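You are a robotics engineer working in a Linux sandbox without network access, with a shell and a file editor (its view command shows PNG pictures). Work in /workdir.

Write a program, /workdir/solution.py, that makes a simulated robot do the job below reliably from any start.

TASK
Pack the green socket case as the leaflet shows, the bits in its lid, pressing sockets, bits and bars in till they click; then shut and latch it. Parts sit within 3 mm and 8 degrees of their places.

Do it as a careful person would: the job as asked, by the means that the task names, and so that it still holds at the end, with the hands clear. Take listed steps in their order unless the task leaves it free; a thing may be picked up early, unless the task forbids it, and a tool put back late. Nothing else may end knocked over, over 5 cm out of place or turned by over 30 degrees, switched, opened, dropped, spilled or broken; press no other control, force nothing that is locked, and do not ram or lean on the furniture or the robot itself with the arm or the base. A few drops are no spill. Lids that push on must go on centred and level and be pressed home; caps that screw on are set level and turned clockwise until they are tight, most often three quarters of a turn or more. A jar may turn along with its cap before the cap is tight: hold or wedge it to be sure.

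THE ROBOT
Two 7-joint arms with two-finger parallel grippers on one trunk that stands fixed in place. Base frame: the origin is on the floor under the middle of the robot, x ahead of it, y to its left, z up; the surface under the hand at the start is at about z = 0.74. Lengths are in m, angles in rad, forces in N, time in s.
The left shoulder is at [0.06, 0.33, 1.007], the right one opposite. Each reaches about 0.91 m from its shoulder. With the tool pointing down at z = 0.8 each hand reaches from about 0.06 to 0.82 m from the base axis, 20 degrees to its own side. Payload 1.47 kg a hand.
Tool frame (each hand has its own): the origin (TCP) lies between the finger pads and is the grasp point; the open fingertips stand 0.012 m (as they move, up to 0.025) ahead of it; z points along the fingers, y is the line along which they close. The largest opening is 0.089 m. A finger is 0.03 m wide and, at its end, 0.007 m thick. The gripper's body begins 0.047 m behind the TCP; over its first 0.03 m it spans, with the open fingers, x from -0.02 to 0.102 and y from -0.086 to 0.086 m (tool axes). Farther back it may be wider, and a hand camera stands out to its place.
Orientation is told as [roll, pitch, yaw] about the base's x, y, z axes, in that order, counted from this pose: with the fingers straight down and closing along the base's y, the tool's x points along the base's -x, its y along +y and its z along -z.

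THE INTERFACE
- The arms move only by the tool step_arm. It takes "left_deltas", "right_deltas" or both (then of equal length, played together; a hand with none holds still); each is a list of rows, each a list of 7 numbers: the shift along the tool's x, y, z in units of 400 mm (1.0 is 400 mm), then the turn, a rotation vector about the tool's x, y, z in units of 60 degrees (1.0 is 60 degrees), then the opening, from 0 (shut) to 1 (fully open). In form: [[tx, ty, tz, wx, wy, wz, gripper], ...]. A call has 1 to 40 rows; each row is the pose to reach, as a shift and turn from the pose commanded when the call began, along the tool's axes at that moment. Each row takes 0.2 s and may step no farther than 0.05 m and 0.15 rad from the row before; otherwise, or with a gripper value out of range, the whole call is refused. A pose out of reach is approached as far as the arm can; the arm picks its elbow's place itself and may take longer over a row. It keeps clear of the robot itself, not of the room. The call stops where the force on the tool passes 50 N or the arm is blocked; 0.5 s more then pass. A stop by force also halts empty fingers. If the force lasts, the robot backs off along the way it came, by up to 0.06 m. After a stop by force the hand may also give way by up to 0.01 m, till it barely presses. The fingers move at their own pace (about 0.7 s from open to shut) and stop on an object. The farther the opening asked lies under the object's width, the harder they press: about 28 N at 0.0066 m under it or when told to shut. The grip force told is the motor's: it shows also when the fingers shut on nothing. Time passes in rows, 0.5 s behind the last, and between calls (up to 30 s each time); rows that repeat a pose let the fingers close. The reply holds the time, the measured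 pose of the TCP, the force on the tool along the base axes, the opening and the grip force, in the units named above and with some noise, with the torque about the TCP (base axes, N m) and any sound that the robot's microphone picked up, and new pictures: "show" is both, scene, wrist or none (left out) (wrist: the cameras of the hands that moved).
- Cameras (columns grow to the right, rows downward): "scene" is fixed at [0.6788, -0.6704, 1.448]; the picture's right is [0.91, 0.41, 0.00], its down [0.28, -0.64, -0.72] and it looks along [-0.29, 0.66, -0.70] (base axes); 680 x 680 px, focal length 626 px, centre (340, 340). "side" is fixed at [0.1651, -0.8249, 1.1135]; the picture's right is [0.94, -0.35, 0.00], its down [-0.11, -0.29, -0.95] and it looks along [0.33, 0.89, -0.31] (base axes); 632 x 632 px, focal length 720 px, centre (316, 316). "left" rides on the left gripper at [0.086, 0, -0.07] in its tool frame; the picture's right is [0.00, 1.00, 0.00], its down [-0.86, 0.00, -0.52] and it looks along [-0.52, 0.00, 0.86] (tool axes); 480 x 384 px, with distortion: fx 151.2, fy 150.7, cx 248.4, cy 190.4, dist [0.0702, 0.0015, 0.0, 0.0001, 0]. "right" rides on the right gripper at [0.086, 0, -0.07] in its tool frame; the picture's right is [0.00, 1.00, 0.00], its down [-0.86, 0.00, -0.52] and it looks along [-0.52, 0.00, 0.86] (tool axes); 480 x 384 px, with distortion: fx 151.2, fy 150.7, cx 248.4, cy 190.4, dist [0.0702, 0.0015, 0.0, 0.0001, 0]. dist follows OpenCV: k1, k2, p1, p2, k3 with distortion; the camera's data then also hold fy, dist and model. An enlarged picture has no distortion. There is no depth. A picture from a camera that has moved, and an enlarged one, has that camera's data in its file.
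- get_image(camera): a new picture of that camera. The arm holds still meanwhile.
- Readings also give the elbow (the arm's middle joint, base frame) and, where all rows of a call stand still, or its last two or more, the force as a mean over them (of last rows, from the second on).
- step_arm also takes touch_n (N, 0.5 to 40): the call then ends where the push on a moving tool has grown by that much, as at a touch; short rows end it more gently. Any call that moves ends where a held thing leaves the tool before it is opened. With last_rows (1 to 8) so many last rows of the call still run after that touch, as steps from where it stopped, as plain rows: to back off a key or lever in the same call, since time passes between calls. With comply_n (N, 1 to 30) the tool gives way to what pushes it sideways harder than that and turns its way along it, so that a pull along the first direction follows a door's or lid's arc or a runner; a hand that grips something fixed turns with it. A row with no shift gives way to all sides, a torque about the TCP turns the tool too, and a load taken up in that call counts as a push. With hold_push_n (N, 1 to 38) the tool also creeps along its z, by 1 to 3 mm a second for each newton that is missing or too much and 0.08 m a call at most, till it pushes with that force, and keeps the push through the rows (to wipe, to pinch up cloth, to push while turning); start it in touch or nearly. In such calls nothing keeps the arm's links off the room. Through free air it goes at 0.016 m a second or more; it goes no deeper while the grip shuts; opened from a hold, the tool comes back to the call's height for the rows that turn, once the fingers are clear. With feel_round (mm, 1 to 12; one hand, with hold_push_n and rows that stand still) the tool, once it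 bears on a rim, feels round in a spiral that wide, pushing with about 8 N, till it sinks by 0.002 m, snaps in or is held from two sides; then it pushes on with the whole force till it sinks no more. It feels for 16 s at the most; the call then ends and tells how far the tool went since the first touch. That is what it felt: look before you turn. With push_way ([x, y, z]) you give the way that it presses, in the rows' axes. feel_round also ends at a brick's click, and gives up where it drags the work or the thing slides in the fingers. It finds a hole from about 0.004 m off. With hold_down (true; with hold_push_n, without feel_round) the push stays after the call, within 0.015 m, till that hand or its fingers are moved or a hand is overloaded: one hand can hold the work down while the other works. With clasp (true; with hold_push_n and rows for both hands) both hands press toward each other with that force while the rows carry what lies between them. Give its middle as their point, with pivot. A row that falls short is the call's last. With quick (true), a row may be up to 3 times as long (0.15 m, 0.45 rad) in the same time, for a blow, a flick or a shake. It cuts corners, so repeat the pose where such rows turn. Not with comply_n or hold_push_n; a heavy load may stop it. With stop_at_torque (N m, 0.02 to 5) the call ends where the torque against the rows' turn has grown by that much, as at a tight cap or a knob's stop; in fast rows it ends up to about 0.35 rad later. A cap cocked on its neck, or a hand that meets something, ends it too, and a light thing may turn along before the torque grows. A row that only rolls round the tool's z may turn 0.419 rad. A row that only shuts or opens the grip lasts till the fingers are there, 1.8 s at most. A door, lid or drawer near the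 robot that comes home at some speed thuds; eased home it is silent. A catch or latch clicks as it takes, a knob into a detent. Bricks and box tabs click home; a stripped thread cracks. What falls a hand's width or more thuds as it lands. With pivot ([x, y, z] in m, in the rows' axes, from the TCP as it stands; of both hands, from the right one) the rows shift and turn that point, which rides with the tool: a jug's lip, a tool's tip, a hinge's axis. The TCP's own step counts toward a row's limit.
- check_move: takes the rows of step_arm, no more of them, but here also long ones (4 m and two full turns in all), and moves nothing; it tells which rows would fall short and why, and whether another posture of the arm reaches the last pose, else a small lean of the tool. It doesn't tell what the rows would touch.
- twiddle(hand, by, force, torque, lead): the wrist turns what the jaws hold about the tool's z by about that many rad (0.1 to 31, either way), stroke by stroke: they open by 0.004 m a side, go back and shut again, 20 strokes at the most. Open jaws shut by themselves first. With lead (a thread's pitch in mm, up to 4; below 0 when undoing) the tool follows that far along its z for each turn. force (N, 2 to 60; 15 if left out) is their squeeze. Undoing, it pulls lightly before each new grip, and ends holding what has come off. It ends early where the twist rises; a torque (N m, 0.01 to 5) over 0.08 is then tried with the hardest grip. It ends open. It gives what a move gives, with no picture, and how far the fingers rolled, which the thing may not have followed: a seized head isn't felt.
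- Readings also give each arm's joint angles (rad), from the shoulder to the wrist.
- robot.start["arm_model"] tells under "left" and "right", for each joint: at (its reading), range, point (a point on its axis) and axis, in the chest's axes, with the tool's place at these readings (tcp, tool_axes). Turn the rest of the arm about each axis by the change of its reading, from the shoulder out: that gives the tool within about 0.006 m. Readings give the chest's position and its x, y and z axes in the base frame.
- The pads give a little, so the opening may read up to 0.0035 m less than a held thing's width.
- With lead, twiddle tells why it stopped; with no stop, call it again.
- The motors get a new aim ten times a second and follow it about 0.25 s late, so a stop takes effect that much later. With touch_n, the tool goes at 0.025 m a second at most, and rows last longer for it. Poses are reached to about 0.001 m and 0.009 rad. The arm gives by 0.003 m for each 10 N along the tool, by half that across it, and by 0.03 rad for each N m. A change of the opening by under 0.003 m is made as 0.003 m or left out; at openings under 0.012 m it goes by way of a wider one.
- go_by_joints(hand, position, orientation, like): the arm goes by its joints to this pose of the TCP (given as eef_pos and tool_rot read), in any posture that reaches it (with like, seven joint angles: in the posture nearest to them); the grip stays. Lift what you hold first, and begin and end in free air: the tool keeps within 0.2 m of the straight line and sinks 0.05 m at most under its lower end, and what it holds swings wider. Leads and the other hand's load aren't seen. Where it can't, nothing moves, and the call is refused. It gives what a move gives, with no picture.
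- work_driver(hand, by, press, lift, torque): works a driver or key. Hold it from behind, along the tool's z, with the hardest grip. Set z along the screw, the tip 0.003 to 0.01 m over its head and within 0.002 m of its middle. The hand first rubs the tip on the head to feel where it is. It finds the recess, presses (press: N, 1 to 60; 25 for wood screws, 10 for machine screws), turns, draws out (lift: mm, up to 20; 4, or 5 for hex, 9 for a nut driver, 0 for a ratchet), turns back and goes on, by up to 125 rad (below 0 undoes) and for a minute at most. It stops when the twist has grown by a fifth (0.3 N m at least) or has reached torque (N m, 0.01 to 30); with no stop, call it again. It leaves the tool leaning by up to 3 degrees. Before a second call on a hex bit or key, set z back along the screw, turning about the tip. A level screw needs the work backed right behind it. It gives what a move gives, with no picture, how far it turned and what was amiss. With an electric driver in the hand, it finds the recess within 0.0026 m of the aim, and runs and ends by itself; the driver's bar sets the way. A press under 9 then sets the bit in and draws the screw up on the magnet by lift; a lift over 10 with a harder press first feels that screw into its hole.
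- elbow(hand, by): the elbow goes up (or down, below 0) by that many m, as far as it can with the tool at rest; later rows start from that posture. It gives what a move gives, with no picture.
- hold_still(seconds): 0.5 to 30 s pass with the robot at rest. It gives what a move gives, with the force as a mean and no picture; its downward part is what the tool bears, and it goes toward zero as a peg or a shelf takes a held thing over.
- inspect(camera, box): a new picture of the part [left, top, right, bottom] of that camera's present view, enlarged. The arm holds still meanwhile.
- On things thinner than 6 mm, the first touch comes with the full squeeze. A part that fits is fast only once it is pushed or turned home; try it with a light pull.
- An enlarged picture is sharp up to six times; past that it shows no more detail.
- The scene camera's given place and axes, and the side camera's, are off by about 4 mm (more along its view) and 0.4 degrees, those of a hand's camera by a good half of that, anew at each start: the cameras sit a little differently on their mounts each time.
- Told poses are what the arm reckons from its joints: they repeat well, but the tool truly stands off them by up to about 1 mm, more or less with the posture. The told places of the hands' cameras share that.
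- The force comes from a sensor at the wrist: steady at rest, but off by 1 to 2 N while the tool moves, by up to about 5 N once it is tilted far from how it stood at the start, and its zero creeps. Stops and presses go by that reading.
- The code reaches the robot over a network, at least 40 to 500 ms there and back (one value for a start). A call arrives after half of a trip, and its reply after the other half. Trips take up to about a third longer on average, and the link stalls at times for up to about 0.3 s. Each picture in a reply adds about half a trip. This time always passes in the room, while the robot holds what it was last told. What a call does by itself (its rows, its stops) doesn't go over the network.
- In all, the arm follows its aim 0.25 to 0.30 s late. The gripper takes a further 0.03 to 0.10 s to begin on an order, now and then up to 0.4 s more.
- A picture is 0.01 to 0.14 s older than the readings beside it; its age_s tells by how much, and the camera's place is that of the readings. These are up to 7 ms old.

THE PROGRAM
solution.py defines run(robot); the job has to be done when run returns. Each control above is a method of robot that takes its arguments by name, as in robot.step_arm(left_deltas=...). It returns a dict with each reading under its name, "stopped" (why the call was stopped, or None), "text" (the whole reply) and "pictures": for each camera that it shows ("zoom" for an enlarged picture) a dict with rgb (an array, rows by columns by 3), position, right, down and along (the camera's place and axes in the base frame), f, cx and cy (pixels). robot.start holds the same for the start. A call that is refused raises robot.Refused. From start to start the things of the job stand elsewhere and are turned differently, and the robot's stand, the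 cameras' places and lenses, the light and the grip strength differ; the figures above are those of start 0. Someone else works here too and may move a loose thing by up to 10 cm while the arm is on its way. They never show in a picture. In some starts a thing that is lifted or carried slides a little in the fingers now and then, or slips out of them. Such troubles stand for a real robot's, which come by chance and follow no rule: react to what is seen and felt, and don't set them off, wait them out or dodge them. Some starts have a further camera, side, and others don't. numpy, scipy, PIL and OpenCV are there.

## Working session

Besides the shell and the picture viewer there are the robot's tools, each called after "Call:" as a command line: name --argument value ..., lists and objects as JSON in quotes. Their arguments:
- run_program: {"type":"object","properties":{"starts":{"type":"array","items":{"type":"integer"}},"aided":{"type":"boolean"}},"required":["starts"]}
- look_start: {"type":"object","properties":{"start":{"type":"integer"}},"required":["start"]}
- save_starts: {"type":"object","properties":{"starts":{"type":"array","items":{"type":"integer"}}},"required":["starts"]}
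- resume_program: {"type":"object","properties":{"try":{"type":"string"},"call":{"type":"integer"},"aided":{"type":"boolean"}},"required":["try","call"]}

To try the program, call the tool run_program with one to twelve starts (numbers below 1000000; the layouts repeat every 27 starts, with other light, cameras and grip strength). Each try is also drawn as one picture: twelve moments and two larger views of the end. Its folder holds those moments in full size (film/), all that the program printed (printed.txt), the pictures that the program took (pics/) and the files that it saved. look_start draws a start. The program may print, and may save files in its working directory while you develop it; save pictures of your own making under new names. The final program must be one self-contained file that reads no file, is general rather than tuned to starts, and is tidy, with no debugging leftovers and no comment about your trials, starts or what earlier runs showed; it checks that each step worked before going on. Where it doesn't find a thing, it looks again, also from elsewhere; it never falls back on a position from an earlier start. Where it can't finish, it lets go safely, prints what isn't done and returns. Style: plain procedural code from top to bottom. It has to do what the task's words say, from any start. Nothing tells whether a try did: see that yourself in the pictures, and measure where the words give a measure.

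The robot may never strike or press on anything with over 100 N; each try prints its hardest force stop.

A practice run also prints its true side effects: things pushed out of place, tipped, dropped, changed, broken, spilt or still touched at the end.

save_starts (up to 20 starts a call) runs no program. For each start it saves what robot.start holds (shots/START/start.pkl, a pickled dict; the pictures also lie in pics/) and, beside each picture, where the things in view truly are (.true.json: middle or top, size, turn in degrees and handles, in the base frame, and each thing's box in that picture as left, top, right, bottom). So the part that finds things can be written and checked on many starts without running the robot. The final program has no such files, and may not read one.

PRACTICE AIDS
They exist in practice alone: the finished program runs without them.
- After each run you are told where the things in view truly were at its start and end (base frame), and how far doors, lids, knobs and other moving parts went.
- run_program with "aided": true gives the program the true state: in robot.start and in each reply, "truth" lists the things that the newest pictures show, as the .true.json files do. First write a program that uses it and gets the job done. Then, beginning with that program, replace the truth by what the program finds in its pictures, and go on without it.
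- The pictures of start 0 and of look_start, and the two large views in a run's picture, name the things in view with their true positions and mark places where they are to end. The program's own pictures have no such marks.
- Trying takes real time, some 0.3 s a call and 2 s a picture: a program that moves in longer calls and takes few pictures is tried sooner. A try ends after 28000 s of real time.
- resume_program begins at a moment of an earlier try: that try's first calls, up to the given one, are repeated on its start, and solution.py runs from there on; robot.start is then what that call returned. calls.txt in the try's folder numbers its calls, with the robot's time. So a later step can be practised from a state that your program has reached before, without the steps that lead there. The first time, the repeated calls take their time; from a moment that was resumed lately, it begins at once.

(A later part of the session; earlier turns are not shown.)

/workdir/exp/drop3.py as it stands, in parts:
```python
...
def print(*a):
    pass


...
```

```bash
cd /workdir; ls runs/042_start323/pics | head -12; ls runs/*/pics/000_right.png shots/*/pics/000_right.png 2>/dev/null | wc -l; timeout 60 python3 -c "
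import cv2, numpy as np
ims=[cv2.imread(f'runs/042_start{s}/pics/000_{h}.png') for s in (323,330) for h in ('left','right')]
cv2.imwrite('tmp/s1.png', np.vstack([np.hstack(ims[:2]),np.hstack(ims[2:])]))
"; cat src/70_handling.py
```

```text
000_left.json
000_left.png
000_right.json
000_right.png
000_scene.json
000_scene.png
000_side.json
000_side.png
006_zoom.json
006_zoom.png
007_zoom.json
007_zoom.png
64


# ---------------------------------------------------------------- taking parts up and putting them down

def rise(job, hand, opening=None):
    glide(job, hand, raised(job[hand]["aim"]), opening, 0.015)


def ease_off(job, hand):
    """Take the push off without moving the tool."""
    arm = job[hand]
    play(job, hand, line(arm["aim"], moved_to(arm["aim"], arm["pose"][:3, 3]), 0.02))


def release(job, hand, margin):
    """Open the fingers by the margin on each side, and further while they still pinch something."""
    arm = job[hand]
    for _ in range(3):
        play(job, hand, [arm["aim"]], arm["width"] + 2 * margin)
        if arm["squeeze"] < 8:
            break
    arm["part"]["last at"], arm["part"] = arm["pose"][:3, 3], None


def slide_clear(job, hand):
    """Draw the held part out from under the latch flap, if it lies there."""
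    arm = job[hand]
    ways = np.array([shift(*way) @ arm["aim"] for far in (0, 0.008, 0.016, 0.024, 0.032) for way in ring(0, far, 8)])
    free = clearance(case_blocks(job["case"])[:2], shift(z=0.004) @ ways, part_balls(arm["part"], arm["hold"])) > -0.003
    free[1:] &= clearance(obstacles(job, arm["part"]), ways[1:], gripper_balls(arm["width"])) > 0
    if free.argmax() > 0:
        feel(job, hand, shift(z=0.001) @ ways[free.argmax()], 6)


def holds_fast(job, hand):
    """Lift the gripped part by stages; if the hand comes to bear the case as well, set it back and say so."""
    arm = job[hand]
    ease_off(job, hand)
    start, heaviest = arm["aim"], 4.8 if arm["part"]["kind"] == "ratchet" else 2.8
    for height in (0.005, 0.012, 0.03):
        glide(job, hand, shift(z=height) @ start, pace=0.003)
        log("pull", arm["idle force"][2] - arm["force"][2])  #dev
        if arm["idle force"][2] - arm["force"][2] > heaviest:
            glide(job, hand, start, pace=0.002)
            return True
    return False


def squared(hold):
    """A part's pose in the tool once the pads have centred it and laid it along or across themselves."""
    x, y, z = hold[:3, 0]
    goal = shift(hold[0, 3], 0, hold[2, 3])
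    goal[:3, 0] = unit(np.array((0, y, 0) if abs(y) > 0.8 else (x, 0, z)))
    return carried(hold, hold, goal)


def take(job, part, way):
    """Grip the part and lift it. Returns False if it lies otherwise than the way supposed, or holds fast."""
    hand = way["hand"]
    arm, supposed = job[hand], part["pose"]
    park(job, other(hand))
    part["failed grips"].append(way["tool"])
    travel(job, hand, way["tool"], way["opening"])
    sight_part(job, hand, part)
    tool = carried(way["tool"], supposed, part["pose"])
    room = clearance(obstacles(job, part), tool[None], gripper_balls(way["opening"]))[0]
    cramped = room < min(way["room"], MM) - MM
    if cramped or gap(supposed, part["pose"])[0] > 0.005 or skew(supposed, part["pose"]) > 10 * DEG:
        return False
    settle(job, hand, shift(z=0.016 if is_upright(supposed) and not way["tips"] else 0.03) @ tool)
    arm["idle force"] = arm["force"]
    if feel(job, hand, tool, 5) and arm["pose"][2, 3] > tool[2, 3] + 0.002:
        job["stale"] = True
        raise Setback(f"the fingers met something over the {part['name']}")
    play(job, hand, [arm["aim"]], 0)
    if abs(arm["width"] - way["width"]) > min(0.005, way["width"] / 2):
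        if arm["width"] < 0.003:
            forget_place(part)
        play(job, hand, [arm["aim"]], way["opening"])
        raise Setback(f"the fingers did not close on the {part['name']}")
    arm["part"], arm["hold"] = part, squared(inverse(moved_to(tool, arm["pose"][:3, 3])) @ part["pose"])
    pose, seat, part["pose"] = part["pose"], job["case"] @ part["seat"], None
    if is_aloft(part, pose) and holds_fast(job, hand):
        release(job, hand, 0.002)
        part["seated"] = part["kind"] != "ratchet" and gap(pose, seat)[0] < 0.005 and skew(pose, seat) < 12 * DEG
        part["pose"] = seat if part["seated"] else pose
    else:
        part["failed grips"].pop()
        slide_clear(job, hand)
    rise(job, hand)
    return arm["part"] is not None


def fingertip_holds(part):
    """Ways to set the fingertips on the part, astride it or with a corner behind it: the opening, the tool's poses,
    and the direction in which they can push it, in degrees from its own, or None where they bear down on it."""
    def hold(along, back, up, opening, yaws, pushes=None):
        point = apply(pose, (along, 0, 0)) + apply(turn(z=heading(pose[:, 0]) + (pushes or 0) * DEG), (-back, 0, up))
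        stances = [(0, x, 0) for x in (0, 10, -10)]
        if pushes is not None:
            stances = [(lean, 15, y) for lean in (35, 50) for y in (0, 4, -4)]
        tools = [tool_pose(point, heading(pose[:, 0]) + yaw * DEG, (0, lean * DEG))
                 @ shift(x * MM, y * MM, -tip_reach(opening)) for yaw in yaws for lean, x, y in stances]
        return opening, np.array(tools), pushes

    pose, middle = part["pose"], colour_offset(part)
    if is_upright(pose):
        return [hold(np.sign(pose[2, 0]) * part["length"] / 2, 0, 0, 0, range(0, 360, 45))]
    firsts, lasts, radii, _ = stretches(part).T * MM
    radius = radii[np.searchsorted(lasts, middle)]
    return [hold(middle, 0, radius, 0, range(0, 360, 45)), hold(middle, 0, 0.66 * radius, 1.5 * radius, (0, 180)),
            hold(firsts[0], 0.009, radii[0] - 0.006, 0, range(0, 360, 90), 0),
            hold(lasts[0], 0.009, radii[0] - 0.006, 0, range(0, 360, 90), 180),
            *[hold(0, 2 * radius, 0.003 - radius, 0, (90, 270), pushes) for pushes in (90, 270)]]


def drag_strokes(job, part):
    """Ways to shift the part, plainly or with a turn but not up to the wall: the effort, and the moves step by step."""
    pose, walls, strokes = part["pose"], room_blocks(job), []
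    middle = colour_spot(part, pose)
    to_square = wrap(heading(job["case"][:, 0]) - heading(pose[:, 0]) + np.arange(8) * 45 * DEG)
    twists = [0] + [twist for twist in to_square if 0.1 < abs(twist) < 1.8 and not is_upright(pose)]
    directions = ring(0, 1, 16) @ job["case"][:3, :3].T
    for twist, direction, far in itertools.product(twists, directions, (3, 6, 9, 13, 18, 25, 34, 46)):
        if distance_to(walls, middle + far * MM * direction) < min(distance_to(walls, middle), 0.06):
            continue
        moves = [shift(*middle + share * far * MM * direction) @ turn(z=share * twist) @ shift(*-middle)
                 for share in np.linspace(0, 1, 10)]
        strokes.append((far / 20 + abs(twist), np.array(moves)))
    return sorted(strokes, key=lambda each: each[0])


def doubt_of_drag(part, end, opening, pushes):
    """How unlikely that hold is to bring the part to that pose. Shut fingertips on top of a lying part can roll and
    turn it but slip along it, a push only works in its own direction, and what has been tried has not worked."""
    pose = part["pose"]
    way = colour_spot(part, end) - colour_spot(part, pose)
    tried = sum(hold == (opening, pushes) and gap(end, aim)[0] < 0.008 and skew(end, aim) < 0.3
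                for hold, aim in part["drags"])
    if pushes is None:
        along = abs(way @ pose[:3, 0]) * (not is_upright(pose))
        return 3 * tried ** 2 + (along / 0.02 if opening else 1 + along / 0.002)
    off_course = abs(wrap(heading(way) - heading(pose[:, 0]) - pushes * DEG))
    return 3 * tried ** 2 if norm(way) > 0.005 and max(off_course, skew(pose, end)) < 0.5 else np.inf


def way_to_drag(job, part):
    """The best way to move the part with the fingertips to where it can be gripped, or else to a new, open place."""
    blocks, balls = obstacles(job, part), part_balls(part, shift(z=0.002) @ part["pose"])
    least, holds = min(clearance(blocks, np.eye(4)[None], balls)[0], 0) - 0.002, fingertip_holds(part)
    best = {"cost": np.inf, "frees": False}
    for effort, moves in drag_strokes(job, part):
        if best["cost"] < effort + 2 or clearance(blocks, moves, balls).min() < least:
            continue
        end = moves[-1] @ part["pose"]
        grips = usable_grips(job, part, end, 1.2 * MM)
        openness = min(distance_to(blocks, colour_spot(part, end) + 0.012 * UP), 0.02)
        newness = min(0.015, gap(end, part["pose"])[0], *[gap(end, aim)[0] for _, aim in part["drags"]])
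        effort += grips[0]["cost"] if grips else 55 - (openness + newness) / MM
        for (opening, tools, pushes), hand in itertools.product(holds, HANDS):
            cost = effort + doubt_of_drag(part, end, opening, pushes)
            if cost < best["cost"]:
                paths = (moves[::3, None] @ tools).reshape(-1, 4, 4)
                costs = strain(clearance(blocks, paths, gripper_balls(opening)), reach(job, hand, paths), 0)
                costs = cost + costs.reshape(-1, len(tools)).max(0) + 0.5 * (np.arange(len(tools)) % 3 > 0)
                if costs.min() < best["cost"]:
                    best = {"cost": costs.min(), "frees": bool(grips), "hand": hand, "tool": tools[costs.argmin()],
                            "opening": opening, "pushes": pushes, "move": moves[-1]}
    return best


def drag(job, part, way):
    """Set the fingertips on or behind the part and move it along."""
    hand, tool = way["hand"], way["tool"]
    arm = job[hand]
    log("--- drag", part["name"], hand, fmt((way["move"] @ tool - tool)[:2, 3]), "twist %.0f" % (rotation_vector(way["move"])[2] / DEG), "cost %.1f hold %.0f/%s" % (way["cost"], way["opening"] / MM, way["pushes"]), "from", fmt((inverse(job["case"]) @ part["pose"])[:3, 3]), fmt((inverse(job["case"]) @ part["pose"])[:3, 0], 1, 2))  #dev
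    part["drags"].append(((way["opening"], way["pushes"]), way["move"] @ part["pose"]))
    park(job, other(hand))
    travel(job, hand, tool, way["opening"])
    settle(job, hand, shift(z=0.02) @ tool)
    if way["pushes"] is None:
        feel(job, hand, shift(z=-0.008) @ tool, 3)
        glide(job, hand, shift(z=-0.003) @ arm["aim"])
    else:
        feel(job, hand, tool, 3)
    feel(job, hand, way["move"] @ arm["aim"], 20)
    dragged = shift(z=tool[2, 3] - arm["pose"][2, 3]) @ arm["pose"] @ inverse(tool)
    part["pose"], part["failed grips"] = dragged @ part["pose"], []
    ease_off(job, hand)
    rise(job, hand)
    if off_case(job["case"], part["pose"][:3, 3]) < 0:
        track_case(job, hand, apply(inverse(job["case"]), part["pose"][:3, 3]) * (1, 0.6, 0), 0.1)


def put_down(job, hand, way):
    """Set the held part on the table."""
    arm = job[hand]
    part = arm["part"]
    travel(job, hand, way["goal"])
    sight_held(job, hand)
    tool = carried(way["goal"], way["goal"] @ arm["hold"], way["rest"])
    glide(job, hand, shift(z=0.03) @ tool, pace=0.015)
    for _ in range(3):
        touched = feel(job, hand, shift(z=-0.012) @ tool, 3.5)
        log("put down at", fmt(arm["pose"][2, 3] - tool[2, 3]))  #dev
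        if arm["pose"][2, 3] < tool[2, 3] + 0.003:
            break
    if not touched or arm["pose"][2, 3] > tool[2, 3] + 0.006:
        job["stale"] = True
        raise Setback("there is no bare table where the part was to be put down")
    release(job, hand, (way["opening"] - way["width"]) / 2)
    part["pose"] = way["rest"]
    rise(job, hand)


def put_aside(job, part, clear_of):
    """Try to take the part to a place on the table well clear of those blocks. Returns False if there is no way."""
    pose = part["pose"]
    ways = [way for way in ways_to_put_down(job, part, pose, usable_grips(job, part, pose, 0), 0)
            if distance_to(clear_of, way["rest"][:3, 3]) > part["length"]]
    if ways and take(job, part, ways[0]):
        put_down(job, ways[0]["hand"], ways[0])
    return bool(ways)


def work_free(job, part):
    """Drag a part that the fingers cannot get round to where they can; lift the ratchet out if that hems it in."""
    ratchet, before = the_ratchet(job), None
    for _ in range(5):
        examine(job, hand_by(job, part["pose"]), part, before)
        if usable_grips(job, part, part["pose"], 0.7 * MM) or len(part["drags"]) == 15:
            break
        way, before = way_to_drag(job, part), part["pose"]
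        by_ratchet = part is not ratchet and distance_to(part_blocks([ratchet]), part["pose"][:3, 3]) < 0.035
        if by_ratchet and (len(part["drags"]) > 1 or not way["frees"]) and len(ratchet["failed grips"]) < 3:
            log("--- ratchet out")  #dev
            ratchet["seated"] = False
            if put_aside(job, ratchet, []):
                continue
        if np.isinf(way["cost"]):
            break
        drag(job, part, way)


def free_hand(job, hand):
    """After a setback: lift the hand, and put down what it still holds, at another spot each time that fails."""
    arm = job[hand]
    tried = [arm["aim"][:2, 3]]
    for _ in range(8):
        try:
            play(job, hand, line(arm["aim"], raised(arm["aim"]), 0.015))
            if not arm["part"]:
                return
            grip = {"hand": hand, "tool": arm["aim"], "width": arm["width"], "opening": arm["width"] + 0.01,
                    "tips": False, "cost": 0}
            ways = [way for way in ways_to_put_down(job, arm["part"], arm["aim"] @ arm["hold"], [grip], 0)
                    if norm(way["rest"][:2, 3] - tried).min() > 0.04]
            if ways and len(tried) < 4:
                tried.append(ways[0]["rest"][:2, 3])
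                put_down(job, hand, ways[0])
            else:
                feel(job, hand, shift(z=-0.09) @ arm["aim"], 3)
                release(job, hand, 0.005)
        except (Setback, job["robot"].Refused) as setback:
            print(f"Setback in freeing the {hand} hand: {setback}")


def back_away(job, hand):
    """Open the fingers, draw them back and lift the hand."""
    arm = job[hand]
    if not arm["parked"]:
        ease_off(job, hand)
        play(job, hand, [arm["aim"]], max(arm["opening"], 0.022))
        play(job, hand, line(arm["aim"], arm["aim"] @ shift(z=-0.035), 0.005))
        play(job, hand, line(arm["aim"], raised(arm["aim"], TABLE + 0.13), 0.015))
```

View /workdir/tmp/s1.png

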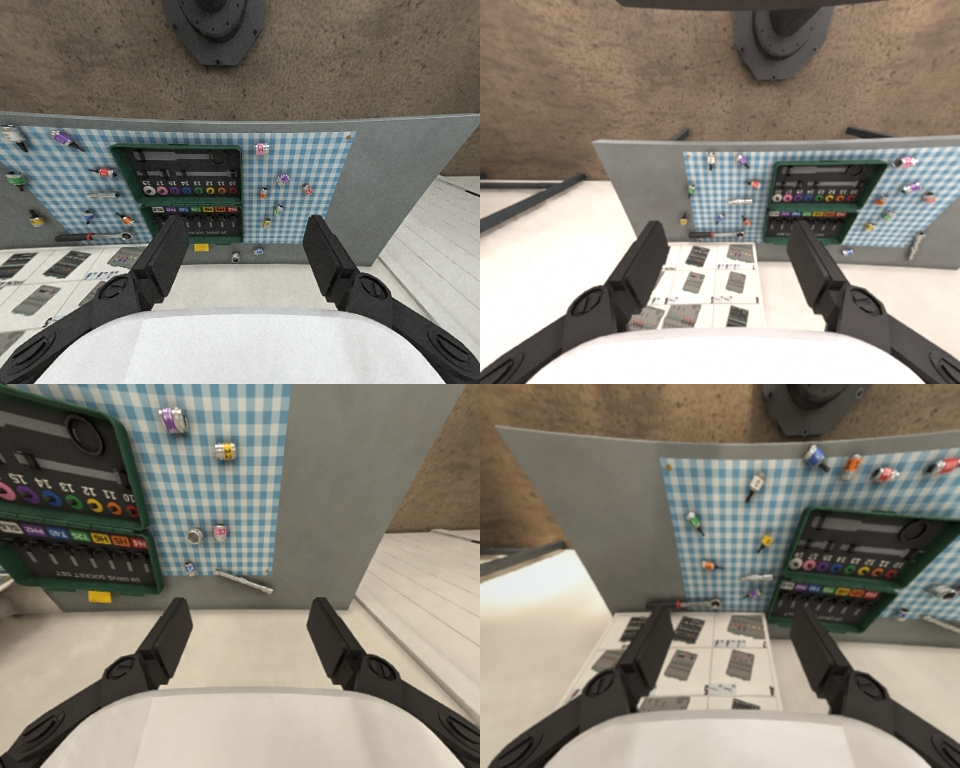

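```bash
cd /workdir; grep -n "def finger_solids" -A12 src/*.py | cut -c1-160; grep -n "cast" src/*.py | cut -c1-170; cat > dev/p15.py <<'E'
import cv2, numpy as np, glob
def shares(rgb):
    c = np.float32(cv2.blur(rgb,(4,4))[::4,::4]).reshape(-1,3)
    c = c[(c.max(1)<245)&(c.min(1)>30)]
    return c/c[:,1:2]
def it(s, cast, ws):
    for t in ws: cast = np.median([cast,*s[np.ptp(s/cast,axis=1)<t]],axis=0)
    return cast
rows=[]
for f in sorted(glob.glob('runs/*/pics/000_right.png')+glob.glob('runs/*/pics/000_left.png')+glob.glob('shots/*/pics/000_left.png')+glob.glob('shots/*/pics/000_right.png')):
    rgb=cv2.imread(f)[...,::-1].copy()
    s=shares(rgb)
    A=it(s,np.ones(3),(0.4,0.25,0.15))
    low=np.float32(cv2.blur(rgb,(4,4))[220::2,::2]).reshape(-1,3)
    d=low[(low.max(1)<np.percentile(low.max(1),18))&(low.min(1)>8)]
    B=np.median(d/d[:,1:2],axis=0); B=d.mean(0)/d.mean(0)[1]
    C=it(s,np.ones(3),(0.25,0.15,0.15))
    D=it(shares(rgb[192:]),np.ones(3),(0.4,0.25,0.15))
    E=it(s,D,(0.15,))
    rows.append((f,A,B,C,D,E))
print(len(rows))
for f,*e in rows:
    if max(abs(e[0]-x).max() for x in e[2:])>0.025:
        print(f.split('/')[1][-9:],f[-9:-4],*['%.2f/%.2f'%(x[0],x[2]) for x in e])
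e=np.array([r[1:] for r in rows])
print('mean',e.mean(0)[:,::2].round(3).tolist()); print('sd',e.std(0)[:,::2].round(3).tolist())
E
timeout 100 python3 dev/p15.py
```

```text
src/40_things.py:169:def finger_solids(view):
src/40_things.py-170-    """The fingers that stand in a view, by their corners."""
src/40_things.py-171-    tip, half = tip_reach(view["width"]) / MM, view["width"] / MM / 2
src/40_things.py-172-    boxes = [box_corners((-17, half - 1, tip - 45), (17, half + 7.5, tip + 1)),
src/40_things.py-173-             box_corners((-9, half, tip - 60), (9, half + 15, tip - 6))]
src/40_things.py-174-    return [apply(view["tool"], corners * (1, side, 1)) for corners in boxes for side in (1, -1)]
src/40_things.py-175-
src/40_things.py-176-
src/40_things.py-177-def part_solid(part, pose, margin=1.5):
src/40_things.py-178-    """The corners of a prism round the part."""
src/40_things.py-179-    spokes = np.roll(ring(0, part["width"] / 2 + margin * MM), 1, axis=1)
src/40_things.py-180-    end = np.array([part["length"] / 2 + margin * MM, 0, 0])
src/40_things.py-181-    return apply(pose, np.vstack([spokes - end, spokes + end]))
src/30_pictures.py:22:def colour_cast(picture):
src/30_pictures.py:26:    shares, cast = colours / colours[:, 1:2], np.ones(3, np.float32)
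src/30_pictures.py:28:        cast = np.median([cast, *shares[np.ptp(shares / cast, axis=1) < tinted]], axis=0)
src/30_pictures.py:29:    return cast
src/30_pictures.py:56:            "tool": arm["pose"], "width": arm["width"], "cast": arm["cast"], "layers": {}}
src/30_pictures.py:71:    """The view's colours without the camera's cast; overexposed parts stay white."""
src/30_pictures.py:72:    return np.float32(np.minimum(view["rgb"] / view["cast"], 255 / view["cast"].max()))
src/45_finding.py:43:    return {"rgb": total * 255 / total.max(), "cast": np.ones(3), "layers": {}}
src/90_main.py:17:        arm.update(aim=arm["pose"], opening=min(arm["width"], FULL_OPENING), lens=lens, cast=colour_cast(lens),
128
39_start8 _left 1.04/0.90 1.09/0.89 1.04/0.90 1.08/0.89 1.04/0.90
_start323 right 1.19/0.82 1.07/0.95 1.06/0.95 1.06/0.95 1.06/0.95
8 _left 1.04/0.90 1.09/0.89 1.04/0.90 1.08/0.89 1.04/0.90
mean [[1.05, 0.904], [1.074, 0.897], [1.049, 0.905], [1.056, 0.904], [1.049, 0.905]]
sd [[0.031, 0.03], [0.042, 0.04], [0.029, 0.03], [0.029, 0.031], [0.029, 0.03]]
```

```bash
cd /workdir; grep -c "not in view" runs/0{39,40,41,42}_*/printed.txt | grep -v ":0"; for d in runs/04[12]_*; do echo -n "$(grep -c '^.\{0,12\}survey' $d/log.txt) "; done; echo; grep -n "17 mm\|19 mm\|survey" runs/042_start330/log.txt | cut -c1-150 | head -60; grep -n "def leaflet_parts" -A32 src/40_things.py | cut -c1-150
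```

```text
runs/042_start323/printed.txt:2
1 4 1 2 1 7 49 4 1 1 4 3 1 3 5 1 
26:[ 125] match 17 mm socket (67)
27:[ 184] match 19 mm socket (0 0 0 69 0 0) long bar (71 0 0 0 0 0) short bar (0 67 0 0 0 0) white bit (0 0 73 0 0 0)
28:[ 184] survey (528.0 -97.0 740.0) []
400:[ 524] --- move 17 mm socket left (-0 -35) cost 3.4 room 5.9 open 36/24 (536.0 112.0 755.0)
404:[ 527] sight 17 mm socket (0.6 0.0 0.0) 1.4 deg 0.72
410:[ 534] held 17 mm socket (-0.1 0.1 0.2) 0.7 deg 0.66
416:[ 538] --- move 17 mm socket right (0 0) cost 0.0 room 6.0 open 36/24 seat
422:[ 543] sight 17 mm socket (2.0 -3.5 -3.0) 90.0 deg 0.00
425:[ 545] sight 17 mm socket (0.0 0.0 0.0) 180.0 deg 0.00 close (-14.5 207.8 15.9) (0.00 0.00 -1.00)
426:[ 545] !!!!! the 17 mm socket is not where it was
455:[ 586] match 17 mm socket ()
456:[ 621] match 17 mm socket (0 68 0 0 0 70 0) 19 mm socket (0 65 0 0 0 70 0) long bar (0 0 63 0 0 0 0) short bar (0 0 0 66 0 0 0) white bit (0 0 0 0
457:[ 621] survey (527.1 -96.7 740.0) []
458:[ 621] --- move 17 mm socket left (0 0) cost 1.5 room 6.0 open 36/24 seat
463:[ 631] sight 17 mm socket (-1.6 -0.4 0.0) 90.0 deg 0.00
466:[ 634] sight 17 mm socket (-1.6 0.8 0.0) 0.0 deg 0.63 close (71.3 223.7 15.0) (0.00 0.00 1.00)
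474:[ 641] held 17 mm socket (4.5 0.1 -4.8) 1.7 deg 0.61
478:[ 645] held 17 mm socket (-0.1 -0.0 0.0) 0.5 deg 0.64
482:[ 647] contact 17 mm socket (0.3 -0.1 14.8)
485:[ 651] held 17 mm socket (0.3 -0.1 -0.2) 0.9 deg 0.61
489:[ 654] held 17 mm socket (-0.0 0.2 -0.1) 0.2 deg 0.65
493:[ 657] contact 17 mm socket (0.1 -0.5 15.0)
496:[ 660] held 17 mm socket (0.1 -0.2 -0.3) 0.1 deg 0.64
503:[ 666] held 17 mm socket (-0.0 0.0 0.0) 0.2 deg 0.63
510:[ 672] contact 17 mm socket (-0.1 0.4 15.0)
512:[ 674] !!!!! the 17 mm socket does not go into its seat
515:[ 677] held 17 mm socket (-0.0 0.0 -0.2) 0.3 deg 0.59
527:[ 683] --- move 17 mm socket right (0 0) cost 0.0 room 6.0 open 36/24 seat
533:[ 688] sight 17 mm socket (-0.5 4.9 0.0) 0.0 deg 0.41
536:[ 690] sight 17 mm socket (-2.0 5.1 0.0) 0.0 deg 0.61 close (-66.9 -179.8 15.8) (0.00 0.00 1.00)
538:[ 691] --- move 17 mm socket right (0 0) cost 0.0 room 6.0 open 36/24 seat
540:[ 694] sight 17 mm socket (2.6 0.0 0.0) 90.0 deg 0.00
543:[ 697] sight 17 mm socket (2.2 -1.0 0.0) 0.0 deg 0.62 close (-64.6 -180.5 15.8) (0.00 0.00 1.00)
551:[ 703] held 17 mm socket (5.4 -0.2 -4.6) 1.3 deg 0.60
556:[ 708] held 17 mm socket (0.0 0.2 -0.2) 0.4 deg 0.61
560:[ 711] contact 17 mm socket (0.9 0.4 13.8)
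563:[ 713] contact 17 mm socket (-0.3 0.1 13.8)
566:[ 717] held 17 mm socket (-0.0 0.0 -0.1) 0.3 deg 0.63
570:[ 721] held 17 mm socket (0.2 -0.0 -0.1) 0.4 deg 0.63
574:[ 724] contact 17 mm socket (-0.5 0.1 13.8)
577:[ 728] held 17 mm socket (-0.4 -0.1 0.1) 0.3 deg 0.63
581:[ 732] held 17 mm socket (0.2 -0.1 -0.2) 0.3 deg 0.63
585:[ 735] contact 17 mm socket (0.7 -0.5 13.8)
588:[ 737] contact 17 mm socket (-0.3 -0.8 13.6)
591:[ 740] contact 17 mm socket (-0.2 0.1 13.9)
593:[ 742] !!!!! the 17 mm socket does not go into its seat
597:[ 746] held 17 mm socket (-0.0 0.0 0.0) 0.4 deg 0.61
608:[ 756] --- move 17 mm socket right (0 0) cost 0.0 room 6.0 open 36/24 seat
610:[ 758] sight 17 mm socket (1.1 -3.4 0.0) 0.0 deg 0.46
613:[ 760] sight 17 mm socket (1.5 -3.6 0.0) 0.0 deg 0.68 close (-62.5 -187.6 14.7) (0.00 0.00 1.00)
621:[ 767] held 17 mm socket (4.4 -0.0 -5.2) 0.5 deg 0.59
626:[ 773] held 17 mm socket (-0.1 0.1 -0.0) 0.5 deg 0.59
630:[ 775] contact 17 mm socket (-0.2 0.4 14.4)
633:[ 779] held 17 mm socket (-0.1 -0.0 -0.2) 0.6 deg 0.59
640:[ 786] held 17 mm socket (-0.1 0.0 0.0) 0.1 deg 0.61
644:[ 789] contact 17 mm socket (0.9 0.2 14.5)
647:[ 792] contact 17 mm socket (0.0 0.0 14.5)
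650:[ 797] held 17 mm socket (-0.1 0.0 -0.1) 0.0 deg 0.61
654:[ 802] held 17 mm socket (-0.1 0.0 0.1) 0.0 deg 0.60
658:[ 805] contact 17 mm socket (-0.3 0.1 14.4)
149:def leaflet_parts():
150-    """The parts in the order in which the leaflet packs them."""
151-    upright, rightward = turn(y=-90 * DEG), turn(z=-90 * DEG)
152-    parts = [new_part(f"{size} mm socket", "socket", colour, socket_model(size, colour, width / 2),
153-                      30, width, width / 2, (47, y, 20), upright) for (size, colour, width), y in zip(SOCKETS, PEGS)]
154-    parts += [new_part("long bar", "bar", "white", bar_model(150), 150, 17, 7.25, (-3, 47, 16), rightward, 1.3),
155-              new_part("short bar", "bar", "white", bar_model(75), 75, 17, 7.45, (-3, -82.1, 16), rightward, 3.5),
156-              new_part("ratchet", "ratchet", "red", ratchet_model(), 203, 26, 13, (-47, -6, 19), rightward)]
157-    return parts + [new_part(f"{colour} bit", "bit", colour, bit_model(colour), 50, 17.3, 8.6, (156, y, 17), np.eye(4))
158-                    for colour, y in zip(BITS, BIT_CLIPS)]
159-
160-
161-def the_ratchet(job):
162-    return next(part for part in job["parts"] if part["kind"] == "ratchet")
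163-
164-
165-def box_corners(low, high):
166-    return np.array(list(itertools.product(*zip(low, high)))) * MM
167-
168-
169-def finger_solids(view):
170-    """The fingers that stand in a view, by their corners."""
171-    tip, half = tip_reach(view["width"]) / MM, view["width"] / MM / 2
172-    boxes = [box_corners((-17, half - 1, tip - 45), (17, half + 7.5, tip + 1)),
173-             box_corners((-9, half, tip - 60), (9, half + 15, tip - 6))]
174-    return [apply(view["tool"], corners * (1, side, 1)) for corners in boxes for side in (1, -1)]
175-
176-
177-def part_solid(part, pose, margin=1.5):
178-    """The corners of a prism round the part."""
179-    spokes = np.roll(ring(0, part["width"] / 2 + margin * MM), 1, axis=1)
180-    end = np.array([part["length"] / 2 + margin * MM, 0, 0])
181-    return apply(pose, np.vstack([spokes - end, spokes + end]))
```

```bash
cd /workdir; cat src/75_seating.py | cut -c1-170 | grep -v "#dev"; grep -n "def mistrust" -A10 src/45_finding.py; grep -n "def find_parts" -A48 src/45_finding.py | grep -v "#dev"
```

```text
# ---------------------------------------------------------------- seating parts in the case

# How far over its seat a part may first touch and still be in line with it.
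FIRST_TOUCH = {"socket": 10.5 * MM, "bar": 9.5 * MM, "ratchet": 5.5 * MM, "bit": 3 * MM}


def fingertips(arm):
    return apply(arm["pose"], (0, 0, tip_reach(0)))


def push_step(arm, direction, distance, correction):
    """The aim that pushes a little harder along the direction and takes the sideways part of the correction."""
    way = give(arm, direction) if -arm["force"] @ direction > 3 else direction
    return shift(*(distance * way + correction - direction * (correction @ direction))) @ arm["aim"]


def press_down(job, hand, most, lowest):
    """Press straight down from a touch till there is a click, the force is reached or the tool is that low."""
    arm = job[hand]
    touched = fingertips(arm)
    for _ in range(18):
        if job["clicked"] or arm["force"][2] > most or arm["pose"][2, 3] < lowest:
            break
        distance = 0.004 if arm["force"][2] < most / 3 else 0.0025
        if play(job, hand, [push_step(arm, -UP, distance, 0.7 * (touched - fingertips(arm)))]):
            break
    ease_off(job, hand)


def seat_spot(part):
    return part["seat"][:3, 3] * (1, 1, 0)


def line_up(job, hand, in_case, ahead):
    """Bring the held part just over its seat by sight. Returns the tool's pose with the part in the seat."""
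    arm = job[hand]
    part = arm["part"]
    for _ in range(5):
        track_case(job, hand, seat_spot(part), 0.07 if part["length"] < 0.07 else 0.1)
        sight_held(job, hand)
        goal = job["case"] @ in_case
        tool = carried(goal, goal @ arm["hold"], job["case"] @ shift(ahead) @ part["seat"])
        if gap(tool, goal)[0] > 0.012 or gap(tool, goal)[1] > 15 * DEG or wall_room(job, tool[None])[0] < 0.004:
            raise Setback(f"the {part['name']} has slid in the fingers")
        over = shift(z=0.018) @ tool
        if gap(over, arm["pose"])[0] < 0.004:
            return tool
        if norm((over - arm["pose"])[:2, 3]) > 0.015:
            travel(job, hand, over)
        else:
            settle(job, hand, over)
    raise Setback(f"the {part['name']} does not line up with its seat")


def touch_down(job, hand, tool, start):
    """Lower the held part from that height till it touches, anew if the arm has strayed. Returns how high it is."""
    arm = job[hand]
    for _ in range(4):
        settle(job, hand, shift(z=start) @ tool)
        feel(job, hand, shift(z=-0.002) @ tool, 3)
        strayed = (arm["pose"] - tool)[:3, 3]
        if norm(strayed[:2]) < 0.7 * MM or strayed[2] < 0.007:
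            break
    return strayed[2]


def sits_on_peg(job, hand):
    """Whether the held socket stands upright over its peg."""
    arm = job[hand]
    track_case(job, hand, seat_spot(arm["part"]), 0.07)
    sight_held(job, hand)
    pose, seat = arm["pose"] @ arm["hold"], job["case"] @ arm["part"]["seat"]
    return norm((pose - seat)[:2, 3]) < 0.003 and skew(pose, seat) < 10 * DEG


def lay_in(job, hand, goal):
    """Lay the held part into its seat, or start a socket on its peg, and let go."""
    arm = job[hand]
    part, in_case = arm["part"], inverse(job["case"]) @ goal
    travel(job, hand, goal)
    for attempt in range(3):
        tool = line_up(job, hand, in_case, (0.5 + attempt) * MM if part["kind"] == "bit" else 0)
        job["clicked"] = False
        is_in = touch_down(job, hand, tool, 0.012 if part["kind"] == "socket" else 0.015) < FIRST_TOUCH[part["kind"]]
        if is_in and part["kind"] == "socket":
            press_down(job, hand, 14, tool[2, 3] + 0.0048)
            is_in = job["clicked"] or sits_on_peg(job, hand)
        if is_in and part["kind"] == "bit" and not job["clicked"]:
            to_back_stop = -(2.5 + attempt) * MM * job["case"][:3, 0]
            glide(job, hand, shift(*to_back_stop) @ arm["aim"], pace=0.001)
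            ease_off(job, hand)
        if is_in:
            return release(job, hand, 0.003 if part["kind"] == "bar" else 0.002)
        glide(job, hand, shift(z=0.018) @ arm["aim"], pace=0.005)
    raise Setback(f"the {part['name']} does not go into its seat")


def lean_on_peg(job, hand, socket):
    """How far the top of a socket that stands loosely on its peg lies off the peg's line."""
    foot = job["case"] @ shift(*seat_spot(socket)[:2], 0.012)
    view = photograph(job, hand, part_solid(socket, job["case"] @ socket["seat"], 22))
    leaning = [foot @ turn(*lean) @ turn(y=-90 * DEG) @ shift(0.014)
               for angle in (0.1, 0.3, 0.5) for lean in ring(0, angle, 8)]
    pose, score = fit([view], socket["model"], leaning, (1, 1, 0.7, 4, 4, 0), hidden=finger_solids(view), rounds=16)
    if score < 0.45:
        socket["pose"] = None
        raise Setback(f"the {socket['name']} has fallen off its peg")
    return (apply(pose, (socket["length"] / 2, 0, 0)) - foot[:3, 3])[:2]


def feel_top(job, hand, part, along, up, aside=np.zeros(2)):
    """Set the shut fingertips on that spot of the part, and draw it over its place if it leans aside.
    Returns how far it stands over its place in the seat."""
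    arm = job[hand]
    x, y = apply(job["case"] @ part["seat"], (along, 0, 0))[:2] + aside
    tool = tool_pose((x, y, TABLE + part["seat"][2, 3] + up + tip_reach(0)), yaw_and_lean(arm["aim"])[0])
    glide(job, hand, raised(arm["aim"], tool[2, 3] + 0.014), pace=0.015)
    glide(job, hand, shift(z=0.014) @ tool, pace=0.015)
    play(job, hand, [arm["aim"]], 0)
    if not feel(job, hand, shift(z=-0.005) @ tool, 4):
        raise Setback(f"the {part['name']} is not under the fingers")
    if norm(aside) > 0.003:
        bearing_down = shift(z=-0.003) @ arm["aim"]
        follow(job, hand, [bearing_down] * 3 + line(bearing_down, shift(*-aside) @ bearing_down, 0.0015))
    return arm["pose"][2, 3] - tool[2, 3]


def press_socket(job, hand, socket):
    """Press the socket down its peg with the fingertips till it clicks, each time that it stands straight."""
    for _ in range(5):
        if job["clicked"]:
            break
        height = feel_top(job, hand, socket, 0, socket["length"] / 2, lean_on_peg(job, hand, socket))
        if height < 0.007 or height < 0.0105 and norm(lean_on_peg(job, hand, socket)) < 0.003:
            press_down(job, hand, 40, job[hand]["pose"][2, 3] - height - 0.005)
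    return job["clicked"]


def press_into_clips(job, hand, part):
    """Press a bit or bar down with the fingertips till it clicks, unless it lies too high to be in line."""
    end = part["length"] / 2
    places = [(-0.016, 0.0086)] if part["kind"] == "bit" else [(0, 0.006), (0.012 - end, 0.0085), (end - 0.02, 0.006)]
    for along, up in places:
        height = 0 if job["clicked"] else feel_top(job, hand, part, along, up)
        if job["clicked"] or height > 0.005:
            break
        press_down(job, hand, 40, job[hand]["pose"][2, 3] - height - 0.005)
    return job["clicked"]


def rub_home(job, hand, ratchet):
    """Rub the ratchet's head round with the fingertips till it has sunk into its ring; tells whether it has."""
    for widest in (0.003, 0.004, 0.005, 0.006, None):
        height = feel_top(job, hand, ratchet, -0.0855, 0.013)
        if height < 0.0022 or widest is None:
            return height < 0.0022
        bearing_down = shift(z=-0.0025) @ job[hand]["aim"]
        spiral = [aside for radius in np.arange(0.001, widest + 1e-4, 0.001) for aside in ring(0, radius, 8)]
        play(job, hand, [shift(*aside) @ bearing_down for aside in [(0, 0), *spiral, (0, 0)]])


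def lies_in_seat(job, hand, part):
    """Whether the part is seen to lie in its seat."""
    track_case(job, hand, seat_spot(part), 0.1)
    seat = job["case"] @ part["seat"]
    view = photograph(job, hand, part_solid(part, seat, 12))
    pose, score = fit([view], part["model"], [seat] * 12, (2, 2, 0.7, 0.7, 0.7, 1.5), hidden=finger_solids(view))
    return score > 0.45 and gap(pose, seat)[0] < 0.003 and skew(pose, seat) < 3 * DEG


def seat_part(job, hand, goal):
    """Lay the held part into its seat and press it home; the ratchet only lies there."""
    part = job[hand]["part"]
    lay_in(job, hand, goal)
    part["pose"] = job["case"] @ part["seat"]
    bring_home = {"socket": press_socket, "ratchet": rub_home}.get(part["kind"], press_into_clips)
    part["seated"] = bring_home(job, hand, part)
    rise(job, hand)
    if not part["seated"]:
        raise Setback(f"the {part['name']} has not gone home")
236:def mistrust(part, pose):
237-    """How much less a match counts where the part has been sought in vain."""
238-    return 0.12 * sum(norm(pose[:3, 3] - place) < max(0.02, part["length"] / 2) for place in part["not at"])
239-
240-
241-def match_parts(job, views, parts, places, least):
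242-    """Share the places out among the parts so that they match best; those that match that well get their poses."""
243-    merits, poses = np.zeros((len(parts), min(len(places), 18))), {}
244-    for i, j in np.ndindex(*merits.shape):
245-        for group in views_of(views, places[j], parts[i]["length"] / 2)[:2]:
246-            pose, score = fit_on_table(job, group, parts[i], places[j])
271:def find_parts(job, views):
272-    """Find the parts that lie on the table: by their colours, then the rest by their shapes."""
273-    room, shell = job["room"], case_solids(job["case"])
274-    for part in job["parts"]:
275-        if part["pose"] is not None and not part["seated"]:
276-            part["last at"], part["pose"] = colour_spot(part, part["pose"]), None
277-    low, high = room["cloth"]
278-    table = (GRID[..., 0] > low[0] - 0.04) & (GRID[..., 0] < room["wall"] - 0.005)
279-    if room["leaflet"]:
280-        table &= (GRID[..., 0] < room["leaflet"][0] - 0.014) | (GRID[..., 1] > room["leaflet"][1] + 0.02)
281-    undecided = []
282-    for colour in HUES:
283-        parts = missing(job, colour)
284-        places = middles(spots(views, colour, shell + known_solids(job)) & table, 8, 60) if parts else []
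285-        match_parts(job, views, parts, places, 0.45)
286-        if missing(job, colour):
287-            undecided += [colour_spot(part, part["pose"]) for part in parts if part["pose"] is not None]
288-            for part in parts:
289-                part["pose"] = None
290-    table &= ~ndimage.binary_dilation(ndimage.binary_opening(spots(views, "floor"), iterations=5), iterations=5)
291-    table &= GRID[..., 0] < room["wall"] - 0.02
292-    clear_of_edges = table & np.all((GRID > low - (0.008, 0.18, 1)) & (GRID < high + 0.18), axis=2)
293-    likely = merged(undecided, [part["last at"] for part in missing(job) if part["last at"] is not None])
294-    for region, thinnest, least in [(clear_of_edges, 2, 0.52), (clear_of_edges, 2, 0.45), (table, 3, 0.38)]:
295-        if missing(job):
296-            mask = ndimage.binary_closing(spots(views, "busy", shell + known_solids(job)) & region, iterations=2)
297-            mask = ndimage.binary_opening(ndimage.binary_fill_holes(mask), iterations=thinnest)
298-            places = [place for place in merged(likely, middles(mask, 4, 220)) if off_case(job["case"], place) > -0.005]
299-            match_parts(job, views, missing(job), places, least)
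```

```bash
cd /workdir; sed -n 414,426p runs/042_start330/log.txt | cut -c1-150; grep -n "SOCKETS =" -A3 src/40_things.py; ls runs/042_start330 | grep -i sight | head -40 | tr '\n' ' '; cat dev/p5.py | head -50; grep -n "def fit_on_table" -B1 -A22 src/45_finding.py; grep -n "def aspect" -A22 src/35_fit.py
```

```text
[ 538]    #374 t478 l n1 (555.2 121.3 767.4) (28 0 56) err (0.0 0.0 0.0) F (-0.5 0.0 0.7) w 35.6/35.5 g0 q (0.02 1.24 0.30 0.86 0.30 1.83 -2.46) M (0.
[ 538]    #375 t480 l n5 (554.8 121.8 834.7) (28 0 56) err (-0.4 0.5 -0.3) F (-0.6 0.0 0.4) w 35.6/35.5 g0 q (-0.01 1.12 0.33 0.90 0.32 1.90 -2.41) M 
[ 538] --- move 17 mm socket right (0 0) cost 0.0 room 6.0 open 36/24 seat
[ 539]    #376 t481 l n1 (554.8 121.6 864.7) (28 0 56) err (-0.4 0.3 -0.3) F (-0.7 0.1 0.1) w 35.6/35.5 g0 q (-0.01 1.08 0.34 0.89 0.33 1.95 -2.38) M 
[ 540]    #377 t484 l n0 (299.9 500.4 1029.9) (132 0 -0) err (-0.1 0.4 -0.1) F (-0.5 -0.3 0.6) w 35.6/35.5 g0 q (-0.64 -0.64 0.02 2.42 0.01 1.36 -1.46
[ 540]    #378 t485 l n1 (299.9 500.4 1029.9) (132 0 -0) err (-0.1 0.4 -0.1) F (-0.3 -0.2 0.5) w 35.6/35.5 g0 q (-0.64 -0.64 0.02 2.42 0.01 1.36 -1.46
[ 542]    #379 t488 r n0 (536.8 110.8 865.3) (-90 0 0) err (0.8 -1.2 0.3) F (-0.1 0.0 0.1) w 29.2/29.3 g0 q (0.73 0.72 0.02 1.31 -0.02 1.11 -0.82) M (
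[ 542]    #380 t490 r n2 (535.8 112.2 835.0) (-90 0 0) err (-0.2 0.2 0.0) F (0.1 -0.1 0.2) w 36.5/36.0 g0 q (0.73 0.75 0.03 1.34 -0.02 1.05 -0.81) M (
[ 543] sight 17 mm socket (2.0 -3.5 -3.0) 90.0 deg 0.00
[ 544]    #382 t492 r n3 (576.7 39.3 849.7) (-90 0 10) err (0.3 -0.6 -0.3) F (-0.1 -0.3 0.1) w 36.5/36.0 g0 q (0.50 0.61 0.09 1.58 0.12 0.87 -1.07) M 
[ 545]    #384 t493 r n3 (495.8 39.7 849.9) (-90 0 10) err (-0.6 -0.2 -0.1) F (0.1 -0.3 0.0) w 36.5/36.0 g0 q (0.55 0.40 0.13 1.90 0.13 0.73 -1.00) M 
[ 545] sight 17 mm socket (0.0 0.0 0.0) 180.0 deg 0.00 close (-14.5 207.8 15.9) (0.00 0.00 -1.00)
[ 545] !!!!! the 17 mm socket is not where it was
7:SOCKETS = [(10, "red", 17), (11, "orange", 18), (12, "yellow", 18.5), (13, "green", 19),
8-           (14, "blue", 20.5), (15, "purple", 22), (17, "pink", 24), (19, "white", 26)]
9-BITS = ["red", "orange", "yellow", "green", "blue", "purple", "white"]
10-PEGS = [110.1, 79.85, 49.3, 18.4, -12.55, -43.9, -75.4, -107.2]
d0049_sight.pkl d0063_sight.pkl d0104_sight.pkl d0120_sight.pkl d0156_sight.pkl d0171_sight.pkl d0206_sight.pkl d0223_sight.pkl d0262_sight.pkl d0276_sight.pkl d0312_sight.pkl d0326_sight.pkl d0365_sight.pkl d0381_sight.pkl d0385_sight.pkl d0437_sight.pkl d0441_sight.pkl d0494_sight.pkl d0498_sight.pkl d0501_sight.pkl d0505_sight.pkl d0555_sight.pkl d0559_sight.pkl d0608_sight.pkl d0612_sight.pkl d0661_sight.pkl d0665_sight.pkl d0712_sight.pkl d0716_sight.pkl d0719_sight.pkl d0723_sight.pkl d0778_sight.pkl d0784_sight.pkl d0834_sight.pkl d0871_sight.pkl d0899_sight.pkl d0925_sight.pkl d0939_sight.pkl d0959_sight.pkl d0989_sight.pkl import sys; sys.path.insert(0,'/workdir/dev')
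from vis import *
import re
def job_at(f):
    run=os.path.dirname(f); n=int(os.path.basename(f)[1:5])
    ks=[k for k in sorted(glob.glob(run+'/k*.pkl')) if int(os.path.basename(k)[1:5])<=n]
    job=state(ks[-1])
    for p in job['parts']: p.setdefault('drags',[])
    return job
if __name__=='__main__':
    out=[]
    for f in sys.argv[1:]:
        d,V=views_in(f); job=job_at(f); place_case(job,d['case'])
        part=[p for p in job['parts'] if p['name']==d['name']][0]
        t=time.time()
        pitch=max(0.062,0.6*part['length'])
        pose,score=identified(job,V,part,[fit_aloft(job,V,part,d['guess'][:3,3],0.62*pitch)])
        c=inverse(job['case'])@pose
        print(f[-30:],d['name'],'was %.2f now %.2f'%(d['score'],score),c[:3,3]/MM,c[:3,0],'%.0fs'%(time.time()-t),flush=True)
        out+=[overlay(v,[(part['model'],pose)],400,60,text='%s %.2f'%(f[-22:-11],score)) for v in V]
    while len(out)%4: out.append(out[0]*0)
    cv2.imwrite('/workdir/tmp/s1.png',np.vstack([np.hstack(out[i:i+4]) for i in range(0,len(out),4)])[...,::-1])
153-
154:def fit_on_table(job, views, part, point):
155-    """The best pose of a part that rests on the table with its colour near the point, and its agreement."""
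156-    hidden = [solid for view in views for solid in finger_solids(view)]
157-    behind_case = any(may_hide(job["case"], view, point) for view in views)
158-    tucked_in = behind_case and off_case(job["case"], point) < 0.04
159-    hidden += case_solids(job["case"]) if behind_case else []
160-    doubt = (0.4 if tucked_in else 0.18) * part["length"] if part["colour"] == "white" else 0
161-    options = {"spread": (4, 4, 0, 0, 0, 7), "hidden": hidden, "share": 0.7 if tucked_in else 0.8}
162-    fits = [fit(views, model_on_table(part, poses[0]), poses, **options) for poses in resting_poses(part, point, doubt)]
163-    if part["kind"] == "bar" and fits[0][1] > 0.25:
164-        fits.append(fit(views, part["model"], slid_along(part, fits[0][0]), **options))
165-    pose, score = best_of([found for found in fits if not runs_through(fixed_blocks(job), part, found[0])], point)
166-    return pose, score * (MIRROR_ALLOWANCE if part["kind"] == "bar" else 1)
167-
168-
169-def attitudes(part):
170-    """Evenly spread ways in which the part may be turned about its colour spot when it rests on other things."""
171-    step, lowest, highest = {"socket": (18, -90, 90), "bit": (18, -54, 90)}.get(part["kind"], (5, -15, 15))
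172-    if part["name"] == "short bar":
173-        step, lowest, highest = 10, -40, 90
174-    return np.array([turn(z=yaw) @ turn(y=-slope) @ shift(-colour_offset(part))
175-                     for slope in np.arange(lowest, highest + 1, step) * DEG
176-                     for yaw in np.linspace(0, 2 * np.pi, max(round(360 * np.cos(slope) / step), 1), endpoint=False)])
57:def aspect(view, clear, model, poses):
58-    """For each pose: where the marks lie on the body, which face the camera, which show, and their edges' bins."""
59-    rotations, places, radii = poses[:, :3, :3], poses[:, None, :3, 3], model[:, 9]
60-    to_eye = (view["camera"][:3, 3] - places) @ rotations - model[:, :3]
61-    sideways = np.cross(model[:, 3:6], to_eye)
62-    points = model[:, :3] + sideways * (radii / np.sqrt(np.maximum(norm(sideways) ** 2 - radii ** 2, 1e-6)))[..., None]
63-    pixels = project(view, points @ rotations.transpose(0, 2, 1) + places)[0]
64-    ahead = project(view, (points + MM * model[:, 3:6]) @ rotations.transpose(0, 2, 1) + places)[0] - pixels
65-    bins = np.round(np.arctan2(ahead[..., 1], ahead[..., 0]) / np.pi * EDGE_BINS).astype(int) % EDGE_BINS
66-    facing = (unit(to_eye) * model[:, 6:9]).sum(-1) >= 0.2 * norm(model[:, 6:9])
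67-    facing &= norm(sideways) >= 2 * np.abs(radii)
68-    return points, facing, facing & clear.ravel()[pixel_index(view, pixels)], bins
69-
70-
71-def agreement(views, clears, model, poses, tolerance, share):
72-    """How well the poses, in groups that lie near their first, match the views: about 0 to 1."""
73-    aspects = [aspect(view, clear, model, poses[:, 0]) for view, clear in zip(views, clears)]
74-    facing, times_shown = np.sum([each[1:3] for each in aspects], axis=0)
75-    total, wanted = 0.0, np.maximum(model[:, 11], 0)
76-    for view, clear, (points, _, shown, bins) in zip(views, clears, aspects):
77-        pixels, depth = project(view, points[:, None] @ poses[..., :3, :3].swapaxes(2, 3) + poses[..., None, :3, 3])
78-        index = pixel_index(view, pixels)
79-        weights = (shown * model[:, 11] / np.maximum(times_shown, 1))[:, None]
```

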